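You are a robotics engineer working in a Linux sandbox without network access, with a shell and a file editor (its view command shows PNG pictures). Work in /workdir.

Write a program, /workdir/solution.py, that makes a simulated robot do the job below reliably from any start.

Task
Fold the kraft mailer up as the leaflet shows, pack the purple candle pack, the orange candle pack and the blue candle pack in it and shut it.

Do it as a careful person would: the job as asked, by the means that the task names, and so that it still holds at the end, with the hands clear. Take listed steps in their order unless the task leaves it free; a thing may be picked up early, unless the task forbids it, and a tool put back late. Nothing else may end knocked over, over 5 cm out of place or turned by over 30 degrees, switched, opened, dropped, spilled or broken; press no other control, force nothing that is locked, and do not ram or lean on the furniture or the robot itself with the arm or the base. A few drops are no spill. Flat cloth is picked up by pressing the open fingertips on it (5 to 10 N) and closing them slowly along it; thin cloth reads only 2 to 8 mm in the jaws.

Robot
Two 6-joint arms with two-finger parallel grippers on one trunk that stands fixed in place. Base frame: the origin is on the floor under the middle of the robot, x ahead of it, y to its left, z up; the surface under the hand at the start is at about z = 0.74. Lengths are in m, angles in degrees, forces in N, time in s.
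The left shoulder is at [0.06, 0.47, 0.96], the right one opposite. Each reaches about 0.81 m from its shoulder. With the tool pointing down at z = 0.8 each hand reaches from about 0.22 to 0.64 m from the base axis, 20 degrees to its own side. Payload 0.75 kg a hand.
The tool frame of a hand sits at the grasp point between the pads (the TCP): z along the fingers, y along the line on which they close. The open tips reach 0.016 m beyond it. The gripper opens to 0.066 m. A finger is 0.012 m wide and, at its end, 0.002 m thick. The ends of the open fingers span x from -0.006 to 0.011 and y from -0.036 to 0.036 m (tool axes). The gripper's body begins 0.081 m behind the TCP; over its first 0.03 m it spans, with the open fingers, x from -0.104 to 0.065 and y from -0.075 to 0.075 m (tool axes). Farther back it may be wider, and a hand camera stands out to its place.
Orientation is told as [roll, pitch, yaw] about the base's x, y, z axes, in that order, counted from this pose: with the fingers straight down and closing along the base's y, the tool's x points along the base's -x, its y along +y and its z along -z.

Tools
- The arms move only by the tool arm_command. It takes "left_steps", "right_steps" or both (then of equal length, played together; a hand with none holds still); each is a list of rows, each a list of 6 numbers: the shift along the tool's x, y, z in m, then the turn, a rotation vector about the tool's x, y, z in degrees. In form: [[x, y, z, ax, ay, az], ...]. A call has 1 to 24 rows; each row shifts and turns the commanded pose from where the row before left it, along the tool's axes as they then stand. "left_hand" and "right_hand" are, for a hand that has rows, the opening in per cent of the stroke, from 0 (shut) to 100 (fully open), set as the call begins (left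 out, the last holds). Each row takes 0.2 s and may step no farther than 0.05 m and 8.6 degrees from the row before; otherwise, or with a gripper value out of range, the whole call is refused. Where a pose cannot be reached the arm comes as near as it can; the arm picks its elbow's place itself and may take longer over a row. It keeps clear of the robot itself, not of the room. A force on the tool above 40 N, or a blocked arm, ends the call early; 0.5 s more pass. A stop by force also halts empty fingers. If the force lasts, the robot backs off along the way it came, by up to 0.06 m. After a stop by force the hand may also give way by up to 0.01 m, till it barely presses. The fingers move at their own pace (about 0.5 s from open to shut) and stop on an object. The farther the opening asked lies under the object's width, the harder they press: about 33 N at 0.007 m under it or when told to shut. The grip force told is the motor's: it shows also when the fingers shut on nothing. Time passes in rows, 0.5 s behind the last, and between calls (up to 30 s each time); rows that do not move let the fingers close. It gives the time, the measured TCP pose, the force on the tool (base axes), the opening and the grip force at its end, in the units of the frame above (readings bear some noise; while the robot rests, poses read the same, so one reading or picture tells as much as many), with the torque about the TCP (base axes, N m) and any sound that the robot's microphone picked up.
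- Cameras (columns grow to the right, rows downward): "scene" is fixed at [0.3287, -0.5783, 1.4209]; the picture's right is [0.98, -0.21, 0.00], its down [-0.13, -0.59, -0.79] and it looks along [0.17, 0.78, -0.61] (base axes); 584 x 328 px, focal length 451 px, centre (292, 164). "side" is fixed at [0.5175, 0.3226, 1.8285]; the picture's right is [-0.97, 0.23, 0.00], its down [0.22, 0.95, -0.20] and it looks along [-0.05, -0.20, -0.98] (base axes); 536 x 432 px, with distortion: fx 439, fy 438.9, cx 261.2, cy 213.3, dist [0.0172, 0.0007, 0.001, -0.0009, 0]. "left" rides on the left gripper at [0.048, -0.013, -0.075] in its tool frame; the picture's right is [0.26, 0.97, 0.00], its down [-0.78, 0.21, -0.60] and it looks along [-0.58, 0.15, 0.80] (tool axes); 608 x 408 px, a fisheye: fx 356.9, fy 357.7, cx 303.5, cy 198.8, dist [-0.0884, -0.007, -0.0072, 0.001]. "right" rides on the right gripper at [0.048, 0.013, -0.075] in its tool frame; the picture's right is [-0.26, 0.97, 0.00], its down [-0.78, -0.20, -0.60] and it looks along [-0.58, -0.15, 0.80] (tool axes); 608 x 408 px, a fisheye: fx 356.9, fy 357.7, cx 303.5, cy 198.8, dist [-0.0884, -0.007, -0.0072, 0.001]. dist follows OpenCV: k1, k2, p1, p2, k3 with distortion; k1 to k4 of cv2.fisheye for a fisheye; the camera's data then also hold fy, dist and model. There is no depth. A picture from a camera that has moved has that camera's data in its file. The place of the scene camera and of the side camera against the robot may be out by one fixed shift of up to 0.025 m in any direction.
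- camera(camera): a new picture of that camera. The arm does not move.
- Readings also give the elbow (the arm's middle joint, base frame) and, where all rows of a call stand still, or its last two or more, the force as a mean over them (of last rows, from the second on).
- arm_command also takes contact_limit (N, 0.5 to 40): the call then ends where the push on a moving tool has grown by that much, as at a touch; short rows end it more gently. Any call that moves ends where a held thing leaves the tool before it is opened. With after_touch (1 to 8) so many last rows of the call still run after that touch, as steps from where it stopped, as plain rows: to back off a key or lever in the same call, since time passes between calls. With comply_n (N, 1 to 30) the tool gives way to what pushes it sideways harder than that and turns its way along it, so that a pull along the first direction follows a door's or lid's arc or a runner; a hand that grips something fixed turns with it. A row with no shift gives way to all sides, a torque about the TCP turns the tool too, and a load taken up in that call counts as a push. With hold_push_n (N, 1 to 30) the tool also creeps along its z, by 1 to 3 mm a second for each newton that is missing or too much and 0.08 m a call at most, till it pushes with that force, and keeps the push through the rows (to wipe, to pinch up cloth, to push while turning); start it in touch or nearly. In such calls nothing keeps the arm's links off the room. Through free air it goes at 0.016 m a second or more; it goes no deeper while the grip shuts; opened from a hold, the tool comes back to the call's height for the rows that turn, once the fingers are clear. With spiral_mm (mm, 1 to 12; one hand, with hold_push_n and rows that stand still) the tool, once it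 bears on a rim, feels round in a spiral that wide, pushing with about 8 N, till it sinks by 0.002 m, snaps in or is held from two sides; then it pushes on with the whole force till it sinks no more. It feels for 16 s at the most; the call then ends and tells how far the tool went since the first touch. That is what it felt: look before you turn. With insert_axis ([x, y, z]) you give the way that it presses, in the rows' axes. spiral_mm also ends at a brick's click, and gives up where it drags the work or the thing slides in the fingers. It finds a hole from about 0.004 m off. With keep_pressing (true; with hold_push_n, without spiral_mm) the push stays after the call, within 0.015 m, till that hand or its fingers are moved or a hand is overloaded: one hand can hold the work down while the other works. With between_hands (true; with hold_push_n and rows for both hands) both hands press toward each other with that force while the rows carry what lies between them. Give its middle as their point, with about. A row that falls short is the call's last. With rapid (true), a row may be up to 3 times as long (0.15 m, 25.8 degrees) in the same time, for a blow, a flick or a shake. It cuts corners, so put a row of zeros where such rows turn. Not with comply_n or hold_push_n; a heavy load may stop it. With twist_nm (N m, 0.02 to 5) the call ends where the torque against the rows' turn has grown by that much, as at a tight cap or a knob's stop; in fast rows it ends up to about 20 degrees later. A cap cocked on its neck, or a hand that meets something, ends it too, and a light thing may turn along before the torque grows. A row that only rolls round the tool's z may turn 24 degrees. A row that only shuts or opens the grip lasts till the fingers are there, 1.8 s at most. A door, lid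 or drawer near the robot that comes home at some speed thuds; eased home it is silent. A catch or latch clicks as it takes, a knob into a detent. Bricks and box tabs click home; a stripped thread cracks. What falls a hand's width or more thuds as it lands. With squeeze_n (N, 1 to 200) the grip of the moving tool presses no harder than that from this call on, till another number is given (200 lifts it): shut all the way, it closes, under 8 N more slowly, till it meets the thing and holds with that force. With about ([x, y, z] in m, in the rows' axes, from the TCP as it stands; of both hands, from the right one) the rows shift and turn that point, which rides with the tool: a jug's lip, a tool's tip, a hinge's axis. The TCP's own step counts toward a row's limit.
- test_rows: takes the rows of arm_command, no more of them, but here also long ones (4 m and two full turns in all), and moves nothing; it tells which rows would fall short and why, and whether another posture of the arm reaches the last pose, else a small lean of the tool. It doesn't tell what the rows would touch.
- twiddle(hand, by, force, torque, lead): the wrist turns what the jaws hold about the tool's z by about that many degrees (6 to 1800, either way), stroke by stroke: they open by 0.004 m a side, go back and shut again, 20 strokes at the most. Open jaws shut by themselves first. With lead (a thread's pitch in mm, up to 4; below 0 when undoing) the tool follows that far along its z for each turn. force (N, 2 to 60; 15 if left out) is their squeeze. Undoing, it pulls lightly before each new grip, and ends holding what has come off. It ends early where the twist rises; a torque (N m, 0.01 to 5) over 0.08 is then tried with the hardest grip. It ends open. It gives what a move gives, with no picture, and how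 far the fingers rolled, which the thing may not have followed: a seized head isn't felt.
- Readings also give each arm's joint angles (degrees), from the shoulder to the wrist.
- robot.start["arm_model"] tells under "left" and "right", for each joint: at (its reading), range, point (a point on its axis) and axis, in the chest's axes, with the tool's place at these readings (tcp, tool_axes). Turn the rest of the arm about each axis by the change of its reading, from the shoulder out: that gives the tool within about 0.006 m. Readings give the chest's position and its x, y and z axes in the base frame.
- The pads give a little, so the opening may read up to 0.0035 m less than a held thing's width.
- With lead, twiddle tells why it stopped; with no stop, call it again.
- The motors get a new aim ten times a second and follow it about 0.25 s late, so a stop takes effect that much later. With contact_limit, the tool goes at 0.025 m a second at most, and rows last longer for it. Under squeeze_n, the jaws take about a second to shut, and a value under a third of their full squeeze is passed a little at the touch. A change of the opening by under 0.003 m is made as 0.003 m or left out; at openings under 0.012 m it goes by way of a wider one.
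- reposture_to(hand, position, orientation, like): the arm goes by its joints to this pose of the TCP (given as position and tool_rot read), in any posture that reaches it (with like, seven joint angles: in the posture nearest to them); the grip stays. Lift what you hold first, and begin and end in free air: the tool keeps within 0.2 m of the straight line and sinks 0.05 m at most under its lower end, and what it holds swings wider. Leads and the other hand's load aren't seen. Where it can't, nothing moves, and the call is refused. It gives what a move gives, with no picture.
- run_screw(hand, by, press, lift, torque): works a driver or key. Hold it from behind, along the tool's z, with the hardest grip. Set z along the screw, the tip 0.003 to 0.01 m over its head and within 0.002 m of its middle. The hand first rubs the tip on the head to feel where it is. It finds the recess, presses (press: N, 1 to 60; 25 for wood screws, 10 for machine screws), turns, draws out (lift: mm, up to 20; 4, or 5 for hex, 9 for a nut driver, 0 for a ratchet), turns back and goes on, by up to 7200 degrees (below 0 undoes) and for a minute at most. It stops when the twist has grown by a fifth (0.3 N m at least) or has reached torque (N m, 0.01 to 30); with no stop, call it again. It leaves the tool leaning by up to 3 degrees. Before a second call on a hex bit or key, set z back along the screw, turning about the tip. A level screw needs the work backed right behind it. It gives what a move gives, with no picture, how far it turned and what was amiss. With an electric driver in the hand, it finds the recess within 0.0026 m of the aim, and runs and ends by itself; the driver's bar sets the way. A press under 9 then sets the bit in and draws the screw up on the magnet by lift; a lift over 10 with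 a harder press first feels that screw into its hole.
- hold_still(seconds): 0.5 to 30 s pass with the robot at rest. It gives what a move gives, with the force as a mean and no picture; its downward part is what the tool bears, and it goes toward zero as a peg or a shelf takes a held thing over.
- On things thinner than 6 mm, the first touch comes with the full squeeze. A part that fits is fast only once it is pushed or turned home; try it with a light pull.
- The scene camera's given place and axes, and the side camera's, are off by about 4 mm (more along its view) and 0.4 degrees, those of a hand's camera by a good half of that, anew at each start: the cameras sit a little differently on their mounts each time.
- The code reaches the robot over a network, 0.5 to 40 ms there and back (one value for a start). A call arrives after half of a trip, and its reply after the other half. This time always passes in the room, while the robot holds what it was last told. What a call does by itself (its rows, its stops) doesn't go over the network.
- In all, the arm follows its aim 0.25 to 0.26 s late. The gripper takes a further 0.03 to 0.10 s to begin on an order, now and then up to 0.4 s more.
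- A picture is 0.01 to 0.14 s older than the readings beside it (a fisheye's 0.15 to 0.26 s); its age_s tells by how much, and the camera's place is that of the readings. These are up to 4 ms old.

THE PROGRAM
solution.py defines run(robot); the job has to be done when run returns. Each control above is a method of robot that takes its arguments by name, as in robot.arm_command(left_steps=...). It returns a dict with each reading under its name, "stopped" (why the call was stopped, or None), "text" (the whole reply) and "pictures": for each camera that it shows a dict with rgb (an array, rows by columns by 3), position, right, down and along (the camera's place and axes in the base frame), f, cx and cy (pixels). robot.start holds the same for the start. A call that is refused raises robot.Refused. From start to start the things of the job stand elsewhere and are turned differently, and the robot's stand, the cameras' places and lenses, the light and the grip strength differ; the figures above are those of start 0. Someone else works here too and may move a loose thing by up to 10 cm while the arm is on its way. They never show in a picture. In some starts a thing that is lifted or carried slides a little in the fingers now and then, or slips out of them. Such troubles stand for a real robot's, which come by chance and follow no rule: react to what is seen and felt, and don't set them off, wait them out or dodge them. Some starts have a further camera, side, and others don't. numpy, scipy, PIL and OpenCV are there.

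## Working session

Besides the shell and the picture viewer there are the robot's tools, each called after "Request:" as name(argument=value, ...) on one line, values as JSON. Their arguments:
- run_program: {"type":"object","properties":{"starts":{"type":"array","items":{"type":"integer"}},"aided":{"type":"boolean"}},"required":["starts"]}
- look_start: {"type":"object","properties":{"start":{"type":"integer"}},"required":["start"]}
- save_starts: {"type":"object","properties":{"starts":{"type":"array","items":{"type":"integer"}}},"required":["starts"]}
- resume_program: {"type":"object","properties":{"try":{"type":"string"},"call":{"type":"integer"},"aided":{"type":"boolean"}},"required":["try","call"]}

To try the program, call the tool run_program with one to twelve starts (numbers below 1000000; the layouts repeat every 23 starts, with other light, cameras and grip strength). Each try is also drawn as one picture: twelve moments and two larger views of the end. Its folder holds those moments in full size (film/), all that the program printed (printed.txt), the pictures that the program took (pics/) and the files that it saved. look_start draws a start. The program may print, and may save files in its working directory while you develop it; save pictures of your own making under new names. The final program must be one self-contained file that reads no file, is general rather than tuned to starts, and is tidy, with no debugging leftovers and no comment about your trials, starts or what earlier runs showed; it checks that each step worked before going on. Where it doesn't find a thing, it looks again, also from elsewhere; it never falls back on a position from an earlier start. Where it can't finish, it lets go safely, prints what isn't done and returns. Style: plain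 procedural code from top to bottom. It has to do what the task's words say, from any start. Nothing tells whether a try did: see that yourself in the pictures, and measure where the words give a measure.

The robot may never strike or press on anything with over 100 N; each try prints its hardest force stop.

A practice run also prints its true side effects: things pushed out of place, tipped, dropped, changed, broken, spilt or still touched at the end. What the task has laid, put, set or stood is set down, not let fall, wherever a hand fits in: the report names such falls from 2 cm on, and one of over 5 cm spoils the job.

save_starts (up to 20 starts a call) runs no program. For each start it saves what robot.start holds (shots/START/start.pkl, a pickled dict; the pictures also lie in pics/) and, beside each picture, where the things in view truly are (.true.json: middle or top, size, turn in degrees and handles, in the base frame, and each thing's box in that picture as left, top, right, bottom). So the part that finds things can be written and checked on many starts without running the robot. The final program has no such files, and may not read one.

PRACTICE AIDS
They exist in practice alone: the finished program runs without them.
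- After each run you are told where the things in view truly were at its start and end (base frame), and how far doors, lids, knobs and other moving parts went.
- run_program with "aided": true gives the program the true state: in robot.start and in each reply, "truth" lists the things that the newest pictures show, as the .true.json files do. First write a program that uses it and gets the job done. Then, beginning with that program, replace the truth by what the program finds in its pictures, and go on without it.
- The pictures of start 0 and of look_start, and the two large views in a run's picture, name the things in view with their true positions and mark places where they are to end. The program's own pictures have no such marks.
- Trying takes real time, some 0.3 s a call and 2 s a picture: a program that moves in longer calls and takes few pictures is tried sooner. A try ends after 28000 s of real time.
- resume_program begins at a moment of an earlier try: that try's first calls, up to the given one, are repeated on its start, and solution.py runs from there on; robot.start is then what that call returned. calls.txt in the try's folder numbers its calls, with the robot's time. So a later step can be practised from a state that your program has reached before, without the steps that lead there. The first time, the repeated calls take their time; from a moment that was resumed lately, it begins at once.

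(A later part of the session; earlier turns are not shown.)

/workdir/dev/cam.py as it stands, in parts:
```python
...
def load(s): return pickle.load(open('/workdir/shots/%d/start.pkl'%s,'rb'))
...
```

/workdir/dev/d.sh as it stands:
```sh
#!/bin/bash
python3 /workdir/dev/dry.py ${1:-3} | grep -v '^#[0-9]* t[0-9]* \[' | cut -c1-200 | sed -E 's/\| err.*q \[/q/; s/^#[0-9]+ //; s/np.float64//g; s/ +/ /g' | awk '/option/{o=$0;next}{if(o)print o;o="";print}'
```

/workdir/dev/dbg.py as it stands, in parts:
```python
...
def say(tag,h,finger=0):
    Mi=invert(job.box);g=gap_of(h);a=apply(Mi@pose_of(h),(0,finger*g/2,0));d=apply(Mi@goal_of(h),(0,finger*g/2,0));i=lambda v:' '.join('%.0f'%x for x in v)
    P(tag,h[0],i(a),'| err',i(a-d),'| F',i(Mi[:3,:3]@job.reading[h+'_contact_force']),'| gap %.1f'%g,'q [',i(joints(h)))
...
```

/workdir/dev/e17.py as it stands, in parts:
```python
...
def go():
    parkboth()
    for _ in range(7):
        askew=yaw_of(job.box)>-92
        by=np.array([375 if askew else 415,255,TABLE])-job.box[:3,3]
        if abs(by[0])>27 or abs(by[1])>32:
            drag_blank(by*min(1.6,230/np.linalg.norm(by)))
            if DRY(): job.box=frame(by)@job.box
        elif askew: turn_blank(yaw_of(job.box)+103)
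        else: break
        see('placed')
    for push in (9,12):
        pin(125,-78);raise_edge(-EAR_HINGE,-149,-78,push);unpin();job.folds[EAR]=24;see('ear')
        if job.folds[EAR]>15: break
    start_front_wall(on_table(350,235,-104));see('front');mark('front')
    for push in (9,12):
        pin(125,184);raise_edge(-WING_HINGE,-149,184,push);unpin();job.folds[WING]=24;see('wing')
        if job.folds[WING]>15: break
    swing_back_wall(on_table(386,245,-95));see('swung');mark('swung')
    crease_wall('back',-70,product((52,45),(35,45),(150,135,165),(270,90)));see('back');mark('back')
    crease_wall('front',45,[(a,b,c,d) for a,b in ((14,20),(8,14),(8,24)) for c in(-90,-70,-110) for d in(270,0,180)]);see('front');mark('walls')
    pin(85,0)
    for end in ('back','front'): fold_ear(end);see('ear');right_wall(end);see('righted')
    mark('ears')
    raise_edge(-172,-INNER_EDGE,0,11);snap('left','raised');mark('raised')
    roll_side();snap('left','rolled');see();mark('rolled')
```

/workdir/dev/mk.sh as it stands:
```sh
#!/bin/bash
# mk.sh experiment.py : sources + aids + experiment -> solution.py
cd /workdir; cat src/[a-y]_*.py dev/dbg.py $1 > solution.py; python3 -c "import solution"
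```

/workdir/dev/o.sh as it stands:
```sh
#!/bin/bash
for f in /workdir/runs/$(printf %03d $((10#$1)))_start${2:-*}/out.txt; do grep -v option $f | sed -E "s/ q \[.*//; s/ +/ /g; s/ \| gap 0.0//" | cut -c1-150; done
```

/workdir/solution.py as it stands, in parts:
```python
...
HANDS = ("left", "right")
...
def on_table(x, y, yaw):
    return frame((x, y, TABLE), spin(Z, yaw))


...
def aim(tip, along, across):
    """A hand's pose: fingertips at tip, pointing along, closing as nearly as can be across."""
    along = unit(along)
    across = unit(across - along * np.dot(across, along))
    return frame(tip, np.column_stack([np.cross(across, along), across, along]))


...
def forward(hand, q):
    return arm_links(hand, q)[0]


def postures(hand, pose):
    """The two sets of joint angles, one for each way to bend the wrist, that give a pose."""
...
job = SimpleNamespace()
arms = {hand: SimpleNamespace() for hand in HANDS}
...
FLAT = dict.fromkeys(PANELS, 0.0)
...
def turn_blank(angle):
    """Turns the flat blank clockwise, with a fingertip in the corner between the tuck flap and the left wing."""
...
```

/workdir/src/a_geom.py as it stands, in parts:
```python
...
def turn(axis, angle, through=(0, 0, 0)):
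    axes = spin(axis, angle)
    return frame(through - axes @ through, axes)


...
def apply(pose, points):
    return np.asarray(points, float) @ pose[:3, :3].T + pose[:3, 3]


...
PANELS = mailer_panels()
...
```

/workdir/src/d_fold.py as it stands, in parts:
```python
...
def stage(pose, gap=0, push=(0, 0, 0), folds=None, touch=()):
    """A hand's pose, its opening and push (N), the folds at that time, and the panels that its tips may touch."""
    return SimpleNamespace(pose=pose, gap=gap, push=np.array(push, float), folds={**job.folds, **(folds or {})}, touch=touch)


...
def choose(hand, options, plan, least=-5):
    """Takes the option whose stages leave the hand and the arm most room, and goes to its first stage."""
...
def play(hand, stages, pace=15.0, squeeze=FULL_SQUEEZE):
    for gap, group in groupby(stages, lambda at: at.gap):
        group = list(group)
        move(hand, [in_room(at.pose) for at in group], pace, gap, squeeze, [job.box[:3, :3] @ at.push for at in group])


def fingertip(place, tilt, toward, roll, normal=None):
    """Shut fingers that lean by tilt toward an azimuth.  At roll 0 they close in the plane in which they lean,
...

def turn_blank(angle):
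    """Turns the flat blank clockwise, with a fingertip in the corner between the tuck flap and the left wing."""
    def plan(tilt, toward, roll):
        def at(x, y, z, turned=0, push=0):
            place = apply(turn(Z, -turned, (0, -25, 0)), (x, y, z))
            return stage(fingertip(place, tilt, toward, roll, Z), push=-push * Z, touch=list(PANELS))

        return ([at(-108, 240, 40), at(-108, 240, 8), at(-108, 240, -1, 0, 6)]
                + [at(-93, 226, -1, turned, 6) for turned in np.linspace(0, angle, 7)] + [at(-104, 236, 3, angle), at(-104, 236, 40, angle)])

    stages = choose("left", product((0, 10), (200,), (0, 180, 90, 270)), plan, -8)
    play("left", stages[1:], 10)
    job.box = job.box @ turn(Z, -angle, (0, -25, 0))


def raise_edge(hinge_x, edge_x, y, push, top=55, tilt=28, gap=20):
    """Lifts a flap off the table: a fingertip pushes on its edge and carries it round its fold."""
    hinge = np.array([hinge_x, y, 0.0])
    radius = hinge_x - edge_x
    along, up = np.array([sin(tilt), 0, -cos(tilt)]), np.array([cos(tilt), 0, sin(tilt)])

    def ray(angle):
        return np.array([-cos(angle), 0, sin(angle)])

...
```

```bash
cd /workdir; sed -i "s/product((52,45),(35,45),(150,135,165),(270,90))/product((58,52),(35,),(135,145),(0,180,90))/" dev/e17.py; dev/mk.sh dev/e17.py; dev/d.sh 3
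```

```text
t0 start 3
t48 option (44, -100) card 8 arm 14
t61 pin r 125 -78 5 q 65 56 70 45 15 -55
t75 in l -135 -78 4 q 6 27 124 -39 46 50
t78 arc l -116 -78 41 q 3 20 125 -37 49 44
t104 MARK front
t104 option (44, -113) card 8 arm 9
t115 pin r 125 184 5 q 47 61 58 39 23 -51
t127 in l -135 184 4 q -5 53 69 -30 66 23
t131 arc l -113 184 47 q -8 48 70 -30 69 19
t150 option (44, -100) card 8 arm 20
t161 pin r 168 0 5 q 54 50 82 70 19 -88
t180 MARK swung
t180 option (58, 35, 135, 180) card 0 arm 2
t196 creased l -70 11 35 q -10 38 96 -27 72 55
t209 MARK back
t209 option (8, 24, -110, 0) card 4 arm 3
t226 creased l 45 -10 35 q -43 22 118 10 27 64
t240 MARK walls
t241 option (51, -100) card 8 arm 7
t252 pin r 85 -0 6 q 58 63 60 63 19 -76
t252 option (52, 190, 270) card 3 arm 21
t264 ear l -76 26 18 q 3 36 121 -74 55 151
t274 option (58, 44, 90) card 4 arm 3
t286 nudge l -80 51 50 q -3 56 70 -37 101 -35
t289 option (52, 180, 262) card 5 arm 18
t302 ear l -75 -26 18 q 4 34 126 113 -58 -32
t312 option (58, 44, 90) card 7 arm -inf
t320 nudge l -80 -51 50 q 2 20 152 70 -49 -10
t322 MARK ears
t335 in l -225 0 4 q 16 31 116 145 -50 48
t339 arc l -199 -0 56 q 12 21 118 146 -54 41
t343 MARK raised
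t343 option (6, 180) card 2 arm -inf
t366 MARK straddled
t368 shut l -97 -26 30 q -26 13 138 28 14 -47
t374 dragged l -97 -26 20 q -26 15 138 32 12 -52
t377 MARK rolled
t377 real 21
```

Request:
run_program(starts=[3,12], aided=true)

```text
start 3: the program ran to its end; ended at 32 s after 21 calls; force stops 1, the hardest at 46 N; side effects: none; picture: runs/053_start3/film.png
truly, at the start (base frame, m): kraft mailer middle [0.362, 0.038, 0.741], turned -51.0 degrees; candle pack middle [0.321, -0.263, 0.787], turned -179.0 degrees; kraft mailer inside top [0.365, 0.041, 0.743], turned -51.0 degrees; candle pack middle [0.322, -0.327, 0.787], turned -179.0 degrees; candle pack middle [0.324, -0.391, 0.787], turned -179.0 degrees; kraft mailer front wall middle [0.295, -0.016, 0.741], turned to 0.0 degrees (shut 90.0, open 0.0); order rack middle [0.322, -0.327, 0.756], turned -179.0 degrees; kraft mailer left front ear middle [0.218, 0.08, 0.741], turned to -0.0 degrees (shut 90.0, open 0.0); kraft mailer right front ear middle [0.374, -0.112, 0.741], turned to -0.0 degrees (shut 90.0, open 0.0); kraft mailer left outer wall middle [0.277, 0.144, 0.741], turned to -0.0 degrees (shut 90.0, open 0.0); red t-shirt middle [0.67, -0.457, 0.767], its own corners (two of the hem, then the upper outer ends) [[0.644, -0.534, 0.745], [0.567, -0.38, 0.745], [0.695, -0.393, 0.745], [0.683, -0.478, 0.745]], the middle of its top edge [0.697, -0.39, 0.746], 19% lying open; kraft mailer right outer wall middle [0.448, -0.067, 0.741], turned to -0.0 degrees (shut 90.0, open 0.0); kraft mailer back wall middle [0.43, 0.093, 0.741], turned to -0.0 degrees (shut 90.0, open 0.0); kraft mailer left wall top middle [0.254, 0.171, 0.741], turned to -0.0 degrees (shut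 90.0, open 0.0); plastic tray middle [0.65, -0.47, 0.758], turned -90.0 degrees; kraft mailer left back ear middle [0.35, 0.188, 0.741], turned to 0.0 degrees (shut 90.0, open 0.0)
truly, at the end (base frame, m): kraft mailer middle [0.379, 0.25, 0.742], turned -39.0 degrees; candle pack middle [0.321, -0.263, 0.787], turned -179.0 degrees; kraft mailer inside top [0.382, 0.253, 0.743], turned -39.0 degrees; candle pack middle [0.322, -0.327, 0.787], turned -179.0 degrees; candle pack middle [0.324, -0.391, 0.787], turned -179.0 degrees; kraft mailer left lid wing middle [0.396, 0.456, 0.742], turned to 0.1 degrees (shut 90.0, open 0.0); kraft mailer tuck flap middle [0.537, 0.447, 0.742], turned to 0.0 degrees (shut 90.0, open 0.0); kraft mailer lid middle [0.487, 0.384, 0.742], turned to 0.0 degrees (shut 90.0, open 0.0); kraft mailer left back ear middle [0.336, 0.394, 0.742], turned to 0.1 degrees (shut 90.0, open 0.0); kraft mailer back wall middle [0.434, 0.318, 0.742], turned to -0.0 degrees (shut 90.0, open 0.0); kraft mailer right lid wing middle [0.577, 0.311, 0.742], turned to 0.0 degrees (shut 90.0, open 0.0); order rack middle [0.322, -0.327, 0.756], turned -179.0 degrees; kraft mailer left outer wall middle [0.273, 0.335, 0.742], turned to 0.0 degrees (shut 90.0, open 0.0); kraft mailer left wall top middle [0.245, 0.358, 0.742], turned to -0.0 degrees (shut 90.0, open 0.0); kraft mailer left inner wall middle [0.218, 0.38, 0.742], turned to 0.0 degrees (shut 90.0, open 0.0); kraft mailer right back ear middle [0.529, 0.239, 0.742], turned to 0.0 degrees (shut 90.0, open 0.0)
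truly, parts that move: kraft mailer front wall turns from 90 (shut) to 0 (open) degrees: 0 at the start, 0 to 0 on the way, -0 at the end; kraft mailer left front ear turns from 90 (shut) to 0 (open) degrees: -0 at the start, -0 to -0 on the way, 0 at the end; kraft mailer right front ear turns from 90 (shut) to 0 (open) degrees: -0 at the start, -0 to -0 on the way, 0 at the end; kraft mailer left outer wall turns from 90 (shut) to 0 (open) degrees: -0 at the start, -0 to -0 on the way, 0 at the end; kraft mailer right outer wall turns from 90 (shut) to 0 (open) degrees: -0 at the start, -0 to -0 on the way, 0 at the end; kraft mailer back wall turns from 90 (shut) to 0 (open) degrees: -0 at the start, -0 to -0 on the way, -0 at the end; kraft mailer left wall top turns from 90 (shut) to 0 (open) degrees: -0 at the start, -0 to -0 on the way, -0 at the end; kraft mailer left back ear turns from 90 (shut) to 0 (open) degrees: 0 at the start, 0 to 0.1 on the way, 0.1 at the end

start 12: the program ran to its end; ended at 21 s after 12 calls; force stops 1, the hardest at 44 N; side effects: none; picture: runs/053_start12/film.png
truly, at the start (base frame, m): kraft mailer middle [0.398, 0.108, 0.741], turned -59.0 degrees; candle pack middle [0.369, -0.212, 0.787], turned -88.0 degrees; kraft mailer inside top [0.401, 0.11, 0.743], turned -59.0 degrees; candle pack middle [0.433, -0.21, 0.787], turned -88.0 degrees; candle pack middle [0.497, -0.209, 0.787], turned -88.0 degrees; order rack middle [0.433, -0.21, 0.756], turned -88.0 degrees; kraft mailer right front ear middle [0.387, -0.042, 0.741], turned to -0.0 degrees (shut 90.0, open 0.0); kraft mailer front wall middle [0.323, 0.064, 0.741], turned to 0.0 degrees (shut 90.0, open 0.0); kraft mailer left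 front ear middle [0.261, 0.171, 0.741], turned to -0.0 degrees (shut 90.0, open 0.0); kraft mailer left outer wall middle [0.328, 0.225, 0.741], turned to -0.0 degrees (shut 90.0, open 0.0); kraft mailer right inner wall middle [0.503, -0.07, 0.741], turned to 0.0 degrees (shut 90.0, open 0.0); kraft mailer right wall top middle [0.485, -0.04, 0.741], turned to 0.0 degrees (shut 90.0, open 0.0); kraft mailer left wall top middle [0.31, 0.256, 0.741], turned to -0.0 degrees (shut 90.0, open 0.0); kraft mailer right outer wall middle [0.467, -0.009, 0.741], turned to -0.0 degrees (shut 90.0, open 0.0); kraft mailer back wall middle [0.472, 0.152, 0.741], turned to -0.0 degrees (shut 90.0, open 0.0); kraft mailer left back ear middle [0.408, 0.258, 0.741], turned to 0.0 degrees (shut 90.0, open 0.0)
truly, at the end (base frame, m): kraft mailer middle [0.383, 0.238, 0.742], turned -57.0 degrees; candle pack middle [0.369, -0.212, 0.787], turned -88.0 degrees; kraft mailer inside top [0.387, 0.24, 0.743], turned -57.0 degrees; candle pack middle [0.433, -0.21, 0.787], turned -88.0 degrees; candle pack middle [0.497, -0.209, 0.787], turned -88.0 degrees; kraft mailer left lid wing middle [0.463, 0.429, 0.742], turned to 0.1 degrees (shut 90.0, open 0.0); kraft mailer tuck flap middle [0.595, 0.377, 0.741], turned to 0.0 degrees (shut 90.0, open 0.0); kraft mailer lid middle [0.527, 0.332, 0.742], turned to -0.0 degrees (shut 90.0, open 0.0); kraft mailer left back ear middle [0.386, 0.388, 0.742], turned to 0.2 degrees (shut 90.0, open 0.0); kraft mailer back wall middle [0.456, 0.286, 0.742], turned to -0.0 degrees (shut 90.0, open 0.0); kraft mailer right lid wing middle [0.59, 0.235, 0.742], turned to 0.1 degrees (shut 90.0, open 0.0); kraft mailer left outer wall middle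 [0.309, 0.352, 0.742], turned to -0.0 degrees (shut 90.0, open 0.0); kraft mailer left wall top middle [0.289, 0.382, 0.742], turned to -0.0 degrees (shut 90.0, open 0.0); kraft mailer left inner wall middle [0.27, 0.411, 0.742], turned to 0.0 degrees (shut 90.0, open 0.0); order rack middle [0.433, -0.21, 0.756], turned -88.0 degrees; kraft mailer right back ear middle [0.523, 0.181, 0.742], turned to 0.1 degrees (shut 90.0, open 0.0)
truly, parts that move: kraft mailer right front ear turns from 90 (shut) to 0 (open) degrees: -0 at the start, -0 to -0 on the way, -0 at the end; kraft mailer front wall turns from 90 (shut) to 0 (open) degrees: 0 at the start, 0 to 0 on the way, -0 at the end; kraft mailer left front ear turns from 90 (shut) to 0 (open) degrees: -0 at the start, -0 to -0 on the way, -0 at the end; kraft mailer left outer wall turns from 90 (shut) to 0 (open) degrees: -0 at the start, -0 to -0 on the way, -0 at the end; kraft mailer right inner wall turns from 90 (shut) to 0 (open) degrees: 0 at the start, 0 to 0 on the way, 0 at the end; kraft mailer right wall top turns from 90 (shut) to 0 (open) degrees: 0 at the start, 0 to 0 on the way, 0 at the end; kraft mailer left wall top turns from 90 (shut) to 0 (open) degrees: -0 at the start, -0 to -0 on the way, -0 at the end; kraft mailer right outer wall turns from 90 (shut) to 0 (open) degrees: -0 at the start, -0 to -0 on the way, 0 at the end
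```

```bash
cd /workdir; dev/o.sh 53; tail -8 runs/053_start12/calls.txt | cut -c1-300;  tail -8 runs/053_start3/calls.txt | cut -c1-300
```

```text
#0 t0 start 12
#9 t13 [0] placed side (383 239 -56) 
#12 t18 !! arm_command stopped in row 13 (left hand): the force on the tool passed its limit at 44 N (the readings are from after the stop); the comma
#12 t21 FAILED Trouble('the arm was stopped: stopped in row 13 (left hand): the force on the tool passed its limit at 44 N (the readings are from afte
#12 t21 real 21
#0 t0 start 3
#10 t15 [0] placed side (378 174 -43) 
#18 t24 [1] placed side (379 250 -39) 
#21 t29 !! arm_command stopped in row 12 (left hand): the force on the tool passed its limit at 46 N (the readings are from after the stop); the comma
#21 t32 FAILED Trouble('the arm was stopped: stopped in row 12 (left hand): the force on the tool passed its limit at 46 N (the readings are from afte
#21 t32 real 32
5 8.0 s arm_command
6 9.1 s arm_command
7 12.0 s arm_command
8 13.1 s arm_command
9 13.2 s camera
10 17.4 s arm_command
11 18.2 s reposture_to
12 21.2 s arm_command
14 20.1 s arm_command
15 20.8 s arm_command
16 23.0 s arm_command
17 24.3 s arm_command
18 24.4 s camera
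19 28.0 s arm_command
20 28.7 s reposture_to
21 31.5 s arm_command
```

View /workdir/runs/053_start12/film.png

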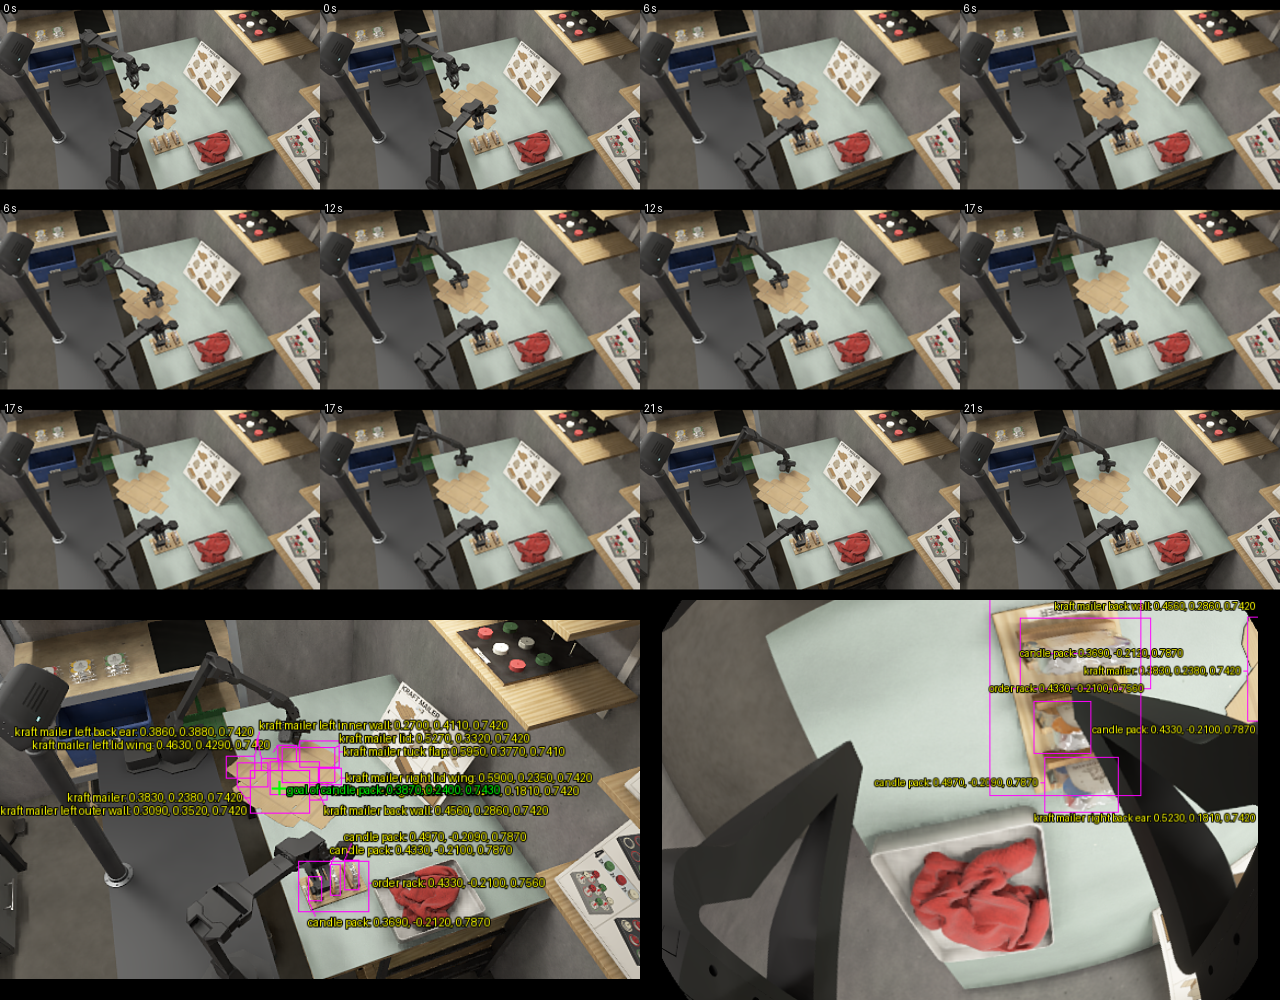

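```bash
cd /workdir; cat runs/053_start12/out.txt; ls runs/053_start12 runs/053_start12/film; cat > /tmp/x.py <<'E'
import sys;sys.path.insert(0,'/workdir')
from solution import *
import solution as S, pickle
st=pickle.load(open('/tmp/dry/mark_swung.pkl','rb'));vars(job).update(st['job']);job.reading=st['reading']
for h in HANDS: vars(arms[h]).update(st['arms'][h])
job.box=on_table(383,239,-56);job.folds=dict(FLAT)
arms['right'].goal=postures('right',aim((340,-300,960),-Z,Y))[0]
S.note_option=print
def tr(h,q,g): arms[h].goal=q;arms[h].told=forward(h,q)
S.travel=tr
def dr(h,path,*a):
    for q in path: print(q,forward(h,q)[:3,3])
    arms[h].goal=path[-1]
S.drive=dr
turn_blank(47)
E
python3 /tmp/x.py
```

```text
#0 t0 start 12
#9 t13 [0] placed side (383 239 -56) 
#9 t13   option (0, 200, 0) card 8 arm -inf
#9 t13   option (0, 200, 180) card 8 arm -inf
#9 t13   option (0, 200, 90) card 8 arm -inf
#9 t13   option (0, 200, 270) card 8 arm -inf
#9 t13   option (10, 200, 0) card 8 arm 8
#12 t18   !! arm_command stopped in row 13 (left hand): the force on the tool passed its limit at 44 N (the readings are from after the stop); the commanded pose is now the measured one ['stopped in row 13 (left hand): the force on the tool passed its limit at 44 N (the readings are from after the stop); the commanded pose is now the measured one']
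#12 t21 FAILED Trouble('the arm was stopped: stopped in row 13 (left hand): the force on the tool passed its limit at 44 N (the readings are from after the stop); the commanded pose is now the measured one') call:367 < drive:396 < move:442 < play:638 < turn_blank:710 < go:1017 < guarded:991
#12 t21 real 21
runs/053_start12:
calls.txt
film
film.png
log.pkl
out.txt
pics
printed.txt
solution.py

runs/053_start12/film:
00_0s.png
01_0s.png
02_6s.png
03_6s.png
04_6s.png
05_12s.png
06_12s.png
07_17s.png
08_17s.png
09_17s.png
10_21s.png
11_21s.png
(0, 200, 0) 8 -inf
(0, 200, 180) 8 -inf
(0, 200, 90) 8 -inf
(0, 200, 270) 8 -inf
(10, 200, 0) 8 8.438219261947005
[  1.8  31.1 100.6  -9.4  40.8 134.5] [521.6 462.7 772.3]
[  1.8  32.1 100.7  -9.6  39.7 134.8] [521.6 462.7 764.3]
[  1.8  33.1 100.8  -9.8  38.6 135.1] [521.6 462.7 756.3]
[  1.8  34.1 100.8 -10.1  37.6 135.4] [521.6 462.7 748.3]
[  1.8  35.3 100.8 -10.3  36.4 135.7] [521.6 462.7 739.3]
[  0.9  35.2 101.1 -10.2  36.1 134.7] [520.5 456.  739.3]
[ -0.   35.  101.4 -10.   35.8 133.7] [519.4 449.2 739.3]
[ -0.9  34.9 101.7  -9.9  35.6 132.7] [518.4 442.5 739.3]
[ -1.7  35.8  99.8  -9.5  36.5 131.6] [525.4 436.7 739.3]
[ -2.4  36.8  97.8  -9.1  37.4 130.4] [532.4 430.8 739.3]
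[ -3.1  37.8  95.7  -8.7  38.4 129.4] [539.5 425.  739.3]
[ -3.8  38.8  93.6  -8.4  39.4 128.3] [546.5 419.2 739.3]
[ -4.6  39.7  91.7  -8.1  40.3 127.2] [552.7 412.4 739.3]
[ -5.3  40.7  89.7  -7.7  41.2 126.1] [558.9 405.7 739.3]
[ -6.1  41.7  87.7  -7.4  42.2 125.1] [565.1 399.  739.3]
[ -6.8  42.8  85.5  -7.1  43.2 124. ] [571.3 392.3 739.3]
[ -7.6  43.7  83.6  -6.8  44.1 122.9] [576.5 384.7 739.3]
[ -8.4  44.7  81.6  -6.5  45.1 121.9] [581.7 377.2 739.3]
[ -9.1  45.7  79.5  -6.3  46.  120.9] [586.9 369.7 739.3]
[ -9.9  46.8  77.3  -6.   47.1 119.9] [592.1 362.2 739.3]
[-10.7  47.7  75.4  -5.7  48.  118.8] [596.3 354.1 739.3]
[-11.5  48.7  73.3  -5.5  49.  117.8] [600.4 345.9 739.3]
[-12.3  49.8  71.2  -5.2  50.  116.8] [604.5 337.7 739.3]
[-13.   50.9  68.9  -5.   51.1 115.8] [608.7 329.6 739.3]
[-13.9  51.8  67.   -4.8  52.  114.8] [611.7 321.  739.3]
[-14.7  52.8  64.9  -4.5  53.  113.7] [614.7 312.3 739.3]
[-15.5  53.9  62.7  -4.3  54.1 112.8] [617.6 303.7 739.3]
[-16.3  55.1  60.4  -4.1  55.2 111.8] [620.6 295.  739.3]
[-17.1  56.   58.4  -3.9  56.1 110.8] [622.4 286.1 739.3]
[-17.9  57.1  56.3  -3.7  57.2 109.8] [624.2 277.1 739.3]
[-18.7  58.2  54.   -3.5  58.3 108.8] [626.  268.1 739.3]
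[-19.5  59.4  51.5  -3.3  59.5 107.9] [627.8 259.2 739.3]
[-18.9  60.4  49.1  -3.3  61.  108.4] [633.9 263.4 741.3]
[-18.3  61.6  46.4  -3.4  62.5 109. ] [640.  267.6 743.3]
[-18.3  60.7  46.4  -3.4  63.5 108.9] [640.  267.6 752.6]
[-18.3  59.8  46.3  -3.3  64.4 108.9] [640.  267.6 761.8]
[-18.3  59.   46.   -3.3  65.5 108.8] [640.  267.6 771.1]
[-18.3  58.2  45.7  -3.3  66.5 108.7] [640.  267.6 780.3]
```

```bash
cd /workdir; python3 - <<'E'
s=open('src/d_fold.py').read()
a=s.index('def turn_blank');b=s.index('def raise_edge')
s=s[:a]+'''def turn_blank(angle):
    """Turns the flat blank clockwise, with a fingertip in the corner between the tuck flap and the left wing."""
    pivot = (0, -60, 0)

    def plan(tilt, toward, roll):
        def at(x, y, z, turned=0, push=(0, 0, 0)):
            about = turn(Z, -turned, pivot)
            return stage(fingertip(apply(about, (x, y, z)), tilt, toward, roll, Z), push=about[:3, :3] @ push, touch=list(PANELS))

        return ([at(-108, 240, 40), at(-108, 240, 8), at(-108, 240, 0, 0, (0, 0, -3))]
                + [at(-93, 226, 0, turned, (3, 1, -3)) for turned in np.linspace(0, angle, 7)]
                + [at(-104, 236, 3, angle), at(-104, 236, 40, angle)])

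    stages = choose("left", product((12, 20), (200, 160), (0, 180, 90, 270)), plan, -8)
    for i in range(1, 10):
        play("left", stages[i:i + 1], 8)
        say("turn", "left")
    play("left", stages[10:], 8)
    job.box = job.box @ turn(Z, -angle, pivot)


'''+s[b:]
open('src/d_fold.py','w').write(s)
E
dev/mk.sh dev/e17.py; dev/d.sh 12 | head -20
```

```text
t0 start 12
t20 option (12, 200, 0) card 8 arm 11
t27 turn l -108 240 8 q 4 34 101 -14 37 143
t28 turn l -108 240 0 q 4 35 101 -14 36 144
t29 turn l -93 226 0 q 1 35 102 -14 35 141
t31 turn l -56 236 0 q -2 38 95 -12 38 135
t32 turn l -18 240 0 q -6 42 87 -10 41 130
t34 turn l 21 240 0 q -9 46 79 -8 45 125
t35 turn l 59 235 0 q -13 50 72 -7 48 120
t37 turn l 96 225 0 q -17 53 64 -6 52 116
t38 turn l 132 210 0 q -20 57 56 -5 56 111
t52 option (44, -100) card 8 arm 14
t66 pin r 125 -78 5 q 65 56 70 45 15 -55
t79 in l -135 -78 4 q 6 27 124 -39 46 50
t82 arc l -116 -78 41 q 3 20 125 -37 49 44
t108 MARK front
t108 option (44, -113) card 8 arm 9
t119 pin r 125 184 5 q 47 61 58 39 23 -51
t131 in l -135 184 4 q -5 53 69 -30 66 23
t135 arc l -113 184 47 q -8 48 70 -30 69 19
```

Request:
run_program(starts=[3,12], aided=true)

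```text
start 3: the program ran to its end; ended at 394 s after 227 calls; force stops 1, the hardest at 40 N; side effects: mailer is still touched; picture: runs/054_start3/film.png
truly, at the start (base frame, m): kraft mailer middle [0.362, 0.038, 0.741], turned -51.0 degrees; candle pack middle [0.321, -0.263, 0.787], turned -179.0 degrees; kraft mailer inside top [0.365, 0.041, 0.743], turned -51.0 degrees; candle pack middle [0.322, -0.327, 0.787], turned -179.0 degrees; candle pack middle [0.324, -0.391, 0.787], turned -179.0 degrees; kraft mailer front wall middle [0.295, -0.016, 0.741], turned to 0.0 degrees (shut 90.0, open 0.0); order rack middle [0.322, -0.327, 0.756], turned -179.0 degrees; kraft mailer left front ear middle [0.218, 0.08, 0.741], turned to -0.0 degrees (shut 90.0, open 0.0); kraft mailer right front ear middle [0.374, -0.112, 0.741], turned to -0.0 degrees (shut 90.0, open 0.0); kraft mailer left outer wall middle [0.277, 0.144, 0.741], turned to -0.0 degrees (shut 90.0, open 0.0); red t-shirt middle [0.67, -0.457, 0.767], its own corners (two of the hem, then the upper outer ends) [[0.644, -0.534, 0.745], [0.567, -0.38, 0.745], [0.695, -0.393, 0.745], [0.683, -0.478, 0.745]], the middle of its top edge [0.697, -0.39, 0.746], 19% lying open; kraft mailer right outer wall middle [0.448, -0.067, 0.741], turned to -0.0 degrees (shut 90.0, open 0.0); kraft mailer back wall middle [0.43, 0.093, 0.741], turned to -0.0 degrees (shut 90.0, open 0.0); kraft mailer left wall top middle [0.254, 0.171, 0.741], turned to -0.0 degrees (shut 90.0, open 0.0); plastic tray middle [0.65, -0.47, 0.758], turned -90.0 degrees; kraft mailer left back ear middle [0.35, 0.188, 0.741], turned to 0.0 degrees (shut 90.0, open 0.0)
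truly, at the end (base frame, m): kraft mailer middle [0.379, 0.227, 0.741], turned -81.0 degrees; candle pack middle [0.321, -0.263, 0.787], turned -179.0 degrees; kraft mailer inside top [0.383, 0.228, 0.743], turned -81.0 degrees; candle pack middle [0.322, -0.327, 0.787], turned -179.0 degrees; candle pack middle [0.324, -0.391, 0.787], turned -179.0 degrees; kraft mailer right outer wall middle [0.401, 0.093, 0.742], turned to 0.0 degrees (shut 90.0, open 0.0); kraft mailer right back ear middle [0.459, 0.116, 0.773], turned to -20.4 degrees (shut 90.0, open 0.0); kraft mailer left back ear middle [0.42, 0.358, 0.773], turned to -20.2 degrees (shut 90.0, open 0.0); kraft mailer left lid wing middle [0.395, 0.347, 0.856], turned to 9.7 degrees (shut 90.0, open 0.0); kraft mailer right front ear middle [0.326, 0.093, 0.766], turned to -1.3 degrees (shut 90.0, open 0.0); kraft mailer back wall middle [0.431, 0.236, 0.774], turned to 91.6 degrees (shut 90.0, open 0.0); kraft mailer right wall top middle [0.406, 0.058, 0.742], turned to -0.2 degrees (shut 90.0, open 0.0); kraft mailer right lid wing middle [0.436, 0.119, 0.857], turned to 0.6 degrees (shut 90.0, open 0.0); kraft mailer front wall middle [0.306, 0.216, 0.767], turned to 52.3 degrees (shut 90.0, open 0.0); kraft mailer lid middle [0.417, 0.234, 0.857], turned to 12.9 degrees (shut 90.0, open 0.0); kraft mailer right inner wall middle [0.412, 0.023, 0.742], turned to 0.4 degrees (shut 90.0, open 0.0)
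truly, parts that move: kraft mailer front wall turns from 90 (shut) to 0 (open) degrees: 0 at the start, 0 to 104.3 on the way, 52.3 at the end; kraft mailer left front ear turns from 90 (shut) to 0 (open) degrees: -0 at the start, -0 to 53.7 on the way, 27.2 at the end; kraft mailer right front ear turns from 90 (shut) to 0 (open) degrees: -0 at the start, -1.3 to 2.4 on the way, -1.3 at the end; kraft mailer left outer wall turns from 90 (shut) to 0 (open) degrees: -0 at the start, -4.1 to 0.7 on the way, 0 at the end; kraft mailer right outer wall turns from 90 (shut) to 0 (open) degrees: -0 at the start, -0.4 to 3.1 on the way, 0 at the end; kraft mailer back wall turns from 90 (shut) to 0 (open) degrees: -0 at the start, -0.1 to 155.2 on the way, 91.6 at the end; kraft mailer left wall top turns from 90 (shut) to 0 (open) degrees: -0 at the start, -0 to 0.5 on the way, 0.5 at the end; kraft mailer left back ear turns from 90 (shut) to 0 (open) degrees: 0 at the start, -54.5 to 0.8 on the way, -20.2 at the end

start 12: the program ran to its end; ended at 168 s after 114 calls; force stops 0; side effects: none; picture: runs/054_start12/film.png
truly, at the start (base frame, m): kraft mailer middle [0.398, 0.108, 0.741], turned -59.0 degrees; candle pack middle [0.369, -0.212, 0.787], turned -88.0 degrees; kraft mailer inside top [0.401, 0.11, 0.743], turned -59.0 degrees; candle pack middle [0.433, -0.21, 0.787], turned -88.0 degrees; candle pack middle [0.497, -0.209, 0.787], turned -88.0 degrees; order rack middle [0.433, -0.21, 0.756], turned -88.0 degrees; kraft mailer right front ear middle [0.387, -0.042, 0.741], turned to -0.0 degrees (shut 90.0, open 0.0); kraft mailer front wall middle [0.323, 0.064, 0.741], turned to 0.0 degrees (shut 90.0, open 0.0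); kraft mailer left front ear middle [0.261, 0.171, 0.741], turned to -0.0 degrees (shut 90.0, open 0.0); kraft mailer left outer wall middle [0.328, 0.225, 0.741], turned to -0.0 degrees (shut 90.0, open 0.0); kraft mailer right inner wall middle [0.503, -0.07, 0.741], turned to 0.0 degrees (shut 90.0, open 0.0); kraft mailer right wall top middle [0.485, -0.04, 0.741], turned to 0.0 degrees (shut 90.0, open 0.0); kraft mailer left wall top middle [0.31, 0.256, 0.741], turned to -0.0 degrees (shut 90.0, open 0.0); kraft mailer right outer wall middle [0.467, -0.009, 0.741], turned to -0.0 degrees (shut 90.0, open 0.0); kraft mailer back wall middle [0.472, 0.152, 0.741], turned to -0.0 degrees (shut 90.0, open 0.0); kraft mailer left back ear middle [0.408, 0.258, 0.741], turned to 0.0 degrees (shut 90.0, open 0.0)
truly, at the end (base frame, m): kraft mailer middle [0.421, 0.236, 0.742], turned -94.0 degrees; candle pack middle [0.369, -0.212, 0.787], turned -88.0 degrees; kraft mailer inside top [0.425, 0.236, 0.743], turned -94.0 degrees; candle pack middle [0.433, -0.21, 0.787], turned -88.0 degrees; candle pack middle [0.497, -0.209, 0.787], turned -88.0 degrees; kraft mailer right front ear middle [0.328, 0.118, 0.742], turned to 0.0 degrees (shut 90.0, open 0.0); kraft mailer left front ear middle [0.344, 0.365, 0.743], turned to 3.4 degrees (shut 90.0, open 0.0); kraft mailer right wall top middle [0.41, 0.064, 0.741], turned to -0.0 degrees (shut 90.0, open 0.0); kraft mailer left inner wall middle [0.434, 0.443, 0.742], turned to 0.0 degrees (shut 90.0, open 0.0); kraft mailer right outer wall middle [0.412, 0.1, 0.742], turned to -0.0 degrees (shut 90.0, open 0.0); kraft mailer left wall top middle [0.432, 0.407, 0.742], turned to -0.0 degrees (shut 90.0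, open 0.0); kraft mailer right inner wall middle [0.408, 0.029, 0.742], turned to 0.0 degrees (shut 90.0, open 0.0); kraft mailer left outer wall middle [0.429, 0.372, 0.742], turned to 0.1 degrees (shut 90.0, open 0.0); kraft mailer front wall middle [0.335, 0.241, 0.742], turned to -0.0 degrees (shut 90.0, open 0.0); kraft mailer right back ear middle [0.498, 0.107, 0.742], turned to 0.1 degrees (shut 90.0, open 0.0); kraft mailer left back ear middle [0.513, 0.354, 0.742], turned to 0.2 degrees (shut 90.0, open 0.0)
truly, parts that move: kraft mailer right front ear turns from 90 (shut) to 0 (open) degrees: -0 at the start, -0.1 to 0.1 on the way, 0 at the end; kraft mailer front wall turns from 90 (shut) to 0 (open) degrees: 0 at the start, 0 to 0 on the way, -0 at the end; kraft mailer left front ear turns from 90 (shut) to 0 (open) degrees: -0 at the start, -0 to 4.9 on the way, 3.4 at the end; kraft mailer left outer wall turns from 90 (shut) to 0 (open) degrees: -0 at the start, -0 to 0.1 on the way, 0.1 at the end; kraft mailer right inner wall turns from 90 (shut) to 0 (open) degrees: 0 at the start, 0 to 0 on the way, 0 at the end; kraft mailer right wall top turns from 90 (shut) to 0 (open) degrees: 0 at the start, 0 to 0 on the way, -0 at the end; kraft mailer left wall top turns from 90 (shut) to 0 (open) degrees: -0 at the start, -0 to -0 on the way, -0 at the end; kraft mailer right outer wall turns from 90 (shut) to 0 (open) degrees: -0 at the start, -0 to -0 on the way, -0 at the end
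```

```bash
cd /workdir; dev/o.sh 54
```

```text
#0 t0 start 12
#9 t13 [0] placed side (382 239 -56) 
#12 t21 turn l -109 239 10 | err -1 -1 2 | F 0 2 3
#13 t22 turn l -109 239 1 | err -1 -1 0 | F 1 1 3
#14 t23 turn l -91 223 1 | err 2 -3 0 | F 3 6 -7
#15 t25 turn l -51 233 2 | err 2 -3 2 | F -6 -5 5
#16 t26 turn l -10 238 2 | err 2 -2 2 | F -6 -5 5
#17 t28 turn l 31 237 2 | err 2 -2 1 | F -7 -6 5
#18 t30 turn l 72 229 2 | err 2 -4 1 | F -8 -6 5
#19 t32 turn l 110 218 2 | err 2 -2 2 | F -10 -5 5
#20 t33 turn l 148 199 2 | err 2 -4 2 | F -12 -6 5
#22 t35 [1] placed side (408 183 -77) 
#29 t45 [2] placed side (377 248 -75) 
#32 t53 turn l -110 240 10 | err -2 0 2 | F 0 2 3
#33 t54 turn l -112 237 -1 | err -4 -3 -1 | F -1 -2 6
#34 t55 turn l -87 222 0 | err 6 -4 -0 | F 3 10 -4
#35 t56 turn l -66 230 2 | err 3 -2 2 | F -6 -8 5
#36 t57 turn l -42 235 2 | err 3 -2 1 | F -6 -9 5
#37 t59 turn l -18 238 2 | err 3 -2 1 | F -6 -9 5
#38 t60 turn l 6 239 2 | err 2 -2 1 | F -8 -9 6
#39 t61 turn l 30 238 2 | err 2 -2 1 | F -7 -9 6
#40 t63 turn l 54 235 2 | err 2 -1 1 | F -9 -10 5
#42 t65 [3] placed side (385 214 -91) 
#49 t75 [4] placed side (373 252 -89) 
#52 t81 turn l -110 239 10 | err -2 -1 1 | F 0 -2 3
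#53 t82 turn l -111 237 -1 | err -3 -3 -1 | F 0 -0 6
#54 t83 turn l -85 223 -1 | err 8 -3 -2 | F 1 13 -5
#55 t84 turn l -73 225 -1 | err 8 -4 -1 | F -3 -11 3
#56 t85 turn l -63 228 -1 | err 7 -4 -1 | F -3 -11 2
#57 t86 turn l -53 232 -1 | err 4 -4 -1 | F -4 -12 3
#58 t87 turn l -43 235 -1 | err 3 -3 -1 | F -5 -12 4
#59 t88 turn l -30 236 -1 | err 4 -3 -1 | F -6 -13 4
#60 t89 turn l -17 236 -1 | err 4 -4 -2 | F -5 -14 4
#62 t91 [5] placed side (362 229 -100) 
#69 t100 [6] placed side (427 251 -97) 
#73 t108 pin r 125 -78 6 | err 0 0 1 | F 7 -2 27
#83 t123 in l -136 -81 5 | err -1 -3 1 | F -13 4 2 | gap 21.6
#84 t126 arc l -111 -84 38 | err 6 -6 -3 | F -1 4 -5 | gap 20.2
#88 t132 [7] ear side (425 250 -96) 
#92 t138 pin r 124 -77 6 | err -1 1 1 | F 1 2 25
#103 t149 in l -137 -82 5 | err -2 -4 1 | F -16 2 1 | gap 22.1
#104 t153 arc l -110 -86 38 | err 7 -8 -4 | F -2 6 -6 | gap 20.2
#108 t159 [8] ear side (423 247 -97) Lfrea=3
#114 t168 FAILED Trouble('the fingers missed the left front ear') take_flap:770 < start_front_wall:778 < go:1029 < guarded:997
#114 t168 real 204
#0 t0 start 3
#10 t15 [0] placed side (379 172 -43) 
#17 t24 [1] placed side (379 250 -38) 
#20 t31 turn l -108 239 11 | err 0 -1 3 | F 1 0 3
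#21 t32 turn l -109 239 1 | err -1 -1 0 | F 1 0 3
#22 t33 turn l -94 223 1 | err -1 -3 0 | F -4 -2 2
#23 t35 turn l -38 236 2 | err -0 -3 1 | F -6 -5 4
#24 t37 turn l 19 239 2 | err -0 -1 1 | F -9 -4 5
#25 t40 turn l 76 229 2 | err 1 -2 1 | F -10 -3 5
#26 t42 turn l 129 209 2 | err 0 -3 1 | F -10 -3 4
#27 t44 turn l 178 179 2 | err 1 -4 1 | F -12 -3 5
#28 t46 turn l 221 143 2 | err 1 -3 1 | F -14 -2 6
#30 t48 [2] placed side (416 193 -62) 
#37 t58 [3] placed side (377 250 -59) 
#40 t65 turn l -108 239 10 | err -0 -1 2 | F 1 1 3
#41 t66 turn l -110 237 -1 | err -2 -3 -1 | F 1 -1 3
#42 t67 turn l -91 225 -0 | err 2 -1 -1 | F 4 7 -5
#43 t69 turn l -54 232 1 | err 2 -3 1 | F -6 -7 3
#44 t70 turn l -16 237 2 | err 2 -3 1 | F -7 -7 5
#45 t72 turn l 23 237 1 | err 2 -3 1 | F -9 -8 6
#46 t73 turn l 61 232 2 | err 2 -3 1 | F -10 -7 5
#47 t75 turn l 97 223 2 | err 1 -2 1 | F -11 -8 6
#48 t76 turn l 134 205 2 | err 3 -5 1 | F -13 -7 5
#50 t78 [4] placed side (398 201 -78) 
#57 t88 [5] placed side (374 254 -76) 
#60 t95 turn l -107 237 10 | err 1 -3 2 | F -0 -2 3
#61 t96 turn l -107 237 -1 | err 1 -3 -2 | F 0 -0 4
#62 t97 turn l -88 223 -1 | err 5 -3 -1 | F 2 11 -5
#63 t98 turn l -66 228 -1 | err 5 -4 -2 | F -4 -10 3
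#64 t100 turn l -42 232 -1 | err 5 -5 -2 | F -6 -11 3
#65 t101 turn l -22 237 -1 | err 2 -3 -2 | F -7 -12 5
#66 t102 turn l 4 235 -1 | err 4 -6 -2 | F -8 -13 5
#67 t103 turn l 24 236 -1 | err 0 -4 -2 | F -8 -12 5
#68 t104 turn l 47 235 -1 | err -0 -3 -2 | F -10 -12 5
#70 t106 [6] placed side (367 212 -98) 
#74 t115 pin r 124 -78 6 | err -1 -0 1 | F 6 -3 27
#85 t131 in l -140 -81 4 | err -4 -3 0 | F -19 1 8 | gap 21.5
#86 t135 arc l -115 -84 43 | err 4 -6 -1 | F -2 6 -5 | gap 20.1
#90 t141 [7] ear side (367 211 -98) Lfrea=4
#94 t147 pin r 125 -79 6 | err 0 -1 1 | F 11 -3 26
#105 t158 in l -139 -82 4 | err -3 -4 0 | F -22 1 11 | gap 21.5
#106 t162 arc l -115 -85 41 | err 3 -7 -3 | F -2 5 -6 | gap 20.1
#110 t168 [8] ear side (366 211 -98) Lfrea=25
#122 t189 [9] front side (349 231 -104) fr=26 Lfrea=28
#122 t189 MARK front
#127 t196 pin r 125 184 5 | err -0 0 -0 | F 5 -3 28
#136 t207 in l -134 182 4 | err 2 -2 -0 | F -12 11 0 | gap 20.8
#137 t211 arc l -99 177 37 | err 13 -7 -9 | F -1 13 -5 | gap 19.8
#141 t217 [10] wing side (347 229 -105) 
#145 t222 pin r 125 185 6 | err -0 1 0 | F 5 -3 24
#154 t232 in l -136 183 4 | err -0 -1 0 | F -14 9 0 | gap 21.1
#155 t236 arc l -102 176 35 | err 11 -8 -13 | F -4 14 -5 | gap 20.1
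#159 t242 [11] wing side (344 227 -105) Lwi=24
#170 t261 pin r 168 0 6 | err -0 0 1 | F 6 -3 26
#174 t275 [12] swung side (381 246 -93) fr=26 ba=135 li=8 Lfrea=28
#178 t281 [13] swung side (381 246 -93) fr=26 ba=76 Lwi=9
#178 t281 MARK swung
#184 t295 creased l -73 9 34 | err -3 -2 -2 | F 1 2 21
#186 t305 [14] held side (379 246 -93) fr=26 ba=155 Lfrea=28 Lbaea=-54 Lwi=9 Rbaea=-54
#189 t309 [15] back side (378 246 -93) fr=26 ba=93 Lbaea=-27 Lwi=9 Rbaea=-27
#189 t309 MARK back
#197 t333 creased l 25 -33 0 | err -20 -23 -34 | F 1 -3 4
#199 t342 [16] held side (417 242 -104) fr=94 ba=90 Lfrea=27 Rbaea=-27
#202 t347 [17] front side (421 241 -105) fr=55 ba=90 Lfrea=27 Rbaea=-27
#202 t347 MARK walls
#209 t357 pin r 84 -1 7 | err -1 -1 2 | F 8 -2 28
#211 t362 !! reposture_to stopped (left hand): the force on the tool passed its limit at 40 N (the readings are from after the stop); the commanded po
#214 t372 ear l -73 26 21 | err 3 1 4 | F 1 -7 5
#216 t379 [18] held left (385 227 -84) fr=53 ba=91 li=13 Lbaea=-20 Lwi=10 Rbaea=-20
#219 t382 [19] ear side (385 227 -84) fr=53 ba=91 li=13 Lbaea=-20 Lwi=10 Rbaea=-20
#223 t392 nudge l -81 49 51 | err -1 -2 1 | F -0 11 -5
#224 t392 [20] nudged side (379 227 -81) fr=52 ba=92 li=13 Lbaea=-20 Lwi=10 Rbaea=-20
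#227 t394 [21] righted side (379 227 -81) fr=52 ba=92 li=13 Lbaea=-20 Lwi=10 Rbaea=-20
#227 t394 FAILED Trouble('the left hand finds no room to work') choose:630 < fold_ear:857 < go:1037 < guarded:997
#227 t394 real 524
```

```bash
cd /workdir; grep -n "def raise_edge" -A42 old/*.py dev/ops4.py dev/ops3.py | cut -d- -f3- | cut -c1-220 | head -120; grep -n "def shove" -A14 old/b_motion*.py | cut -d- -f3-; ls old
```

```text
dev/ops3.py:106:def raise_edge(hand, hinge, outward, radius, top, tilt, push, gap=16):
    hinge = np.array(hinge, float)
    ray = lambda a: cos(a) * outward + sin(a) * Z
    S = lambda r, a, z=0: finger_pose(hinge + r * ray(a) + z * Z, outward, tilt, gap)
    roll = reach(hand, [S(radius + 7, 0, 30), S(radius + 7, 0), S(radius, top / 2), S(radius, top)], gap)
    fb = -1 if roll[1, 1] > 0 else 1
    move(hand, S(radius + 7, 0, 8) @ roll, 12);settle(hand)
    move(hand, S(radius + 7, 0, -1) @ roll, 5);press(hand, 8);say('down', hand, fb)
    R = job.box[:3, :3];dn = arms[hand].push
    shove(hand, [S(radius + r, 0, -1) @ roll for r in np.linspace(7,-5,7)[1:]], [dn - R @ outward * (push-dn[2]*.6) * k for k in (.4, .6, .8, 1, 1, 1)]);say('in', hand, fb)
    radius=(apply(invert(job.box)@pose_of(hand),(0,fb*gap/2,0))-hinge)@outward
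    angles = [b for b in (0, .5, 1, 2, 4, 7, 10, 14, 18, 23, 28, 34, 40, 46, 52, 58, 64, 70) if b <= top]
    shove(hand, [S(radius, b) @ roll for b in angles], [-R @ ray(b) * push+dn*max(0,.6-.6*b) for b in angles])
    say('arc', hand, fb);snap(hand, 'arc', False)
    shove(hand, [S(radius+r, top*k) @ roll for r,k in((0,.8),(0,.6),(2,.5),(8,.4),(14,.4))], [-R @ ray(top*.6) * push*k for k in(.8,.6,.3,0,0)])
    move(hand, S(radius + 20, top *.4, 40) @ roll)

def wall_face(name, angle, x, r):
    pose = panel_frame(name, {name: angle})
    return apply(pose, (x, ENDS[name] * (WALL_HINGE + r), -CARD / 2)), -pose[:3, 2]

def fold_back_wall(station, bend=168):
    sched = ((15, 50), (30, 45), (50, 35), (70, 20), (95, 8), (112, 0), (128, 0), (142, 0))
    wing_pose = lambda a, b: hold_pose(WING, a, b, station)
    roll = take_flap(WING, [wing_pose(0, 50)] + [wing_pose(a, b) for a, b in sched])
    move('left', wing_pose(0, 50) @ roll, 20);job.box = station
    swing = [wing_pose(a, b) @ roll for a, b in sched]
    pin('right', 80, -20, 44, -15, 270, 18)
    move('left', swing[:6], 20);snap('side', '112', False)
    unpin('right', 110)
    move('left', swing[6:], 20);snap('side', '142');snap('scene','142');say('swung', 'left')
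    mark('swung')
    press_back_wall(station, roll, bend)

def press_back_wall(station, roll, bend):
    def wing_pose(a, b, lid=0):
        return job.box @ panel_frame(WING, {'back': a, 'lid': lid, WING: b}) @ HOLDS[WING] @ roll
    move('left', wing_pose(131, 0, 20), 10);snap('side', '142');say('flat','left')
    def presser(angle):
        lid = panel_frame('lid', {'back': angle, 'lid': np.interp(angle, (131, 168), (20, 13))})
        return job.box @ tip_pose(apply(lid, (78, LID_HINGE + 18, -CARD / 2)), 44, -10, 270, -lid[:3, 2])
    now = 131
    poses = [shift(z=25) @ presser(now) @ shift(z=-40), shift(z=25) @ presser(now), presser(now), presser(bend)]
143:def shove(hand, poses, pushes):



1]))
1] is None or joint_room(path[-1]) < 0:









b_motion_v1.py
dbg_v1.py
```

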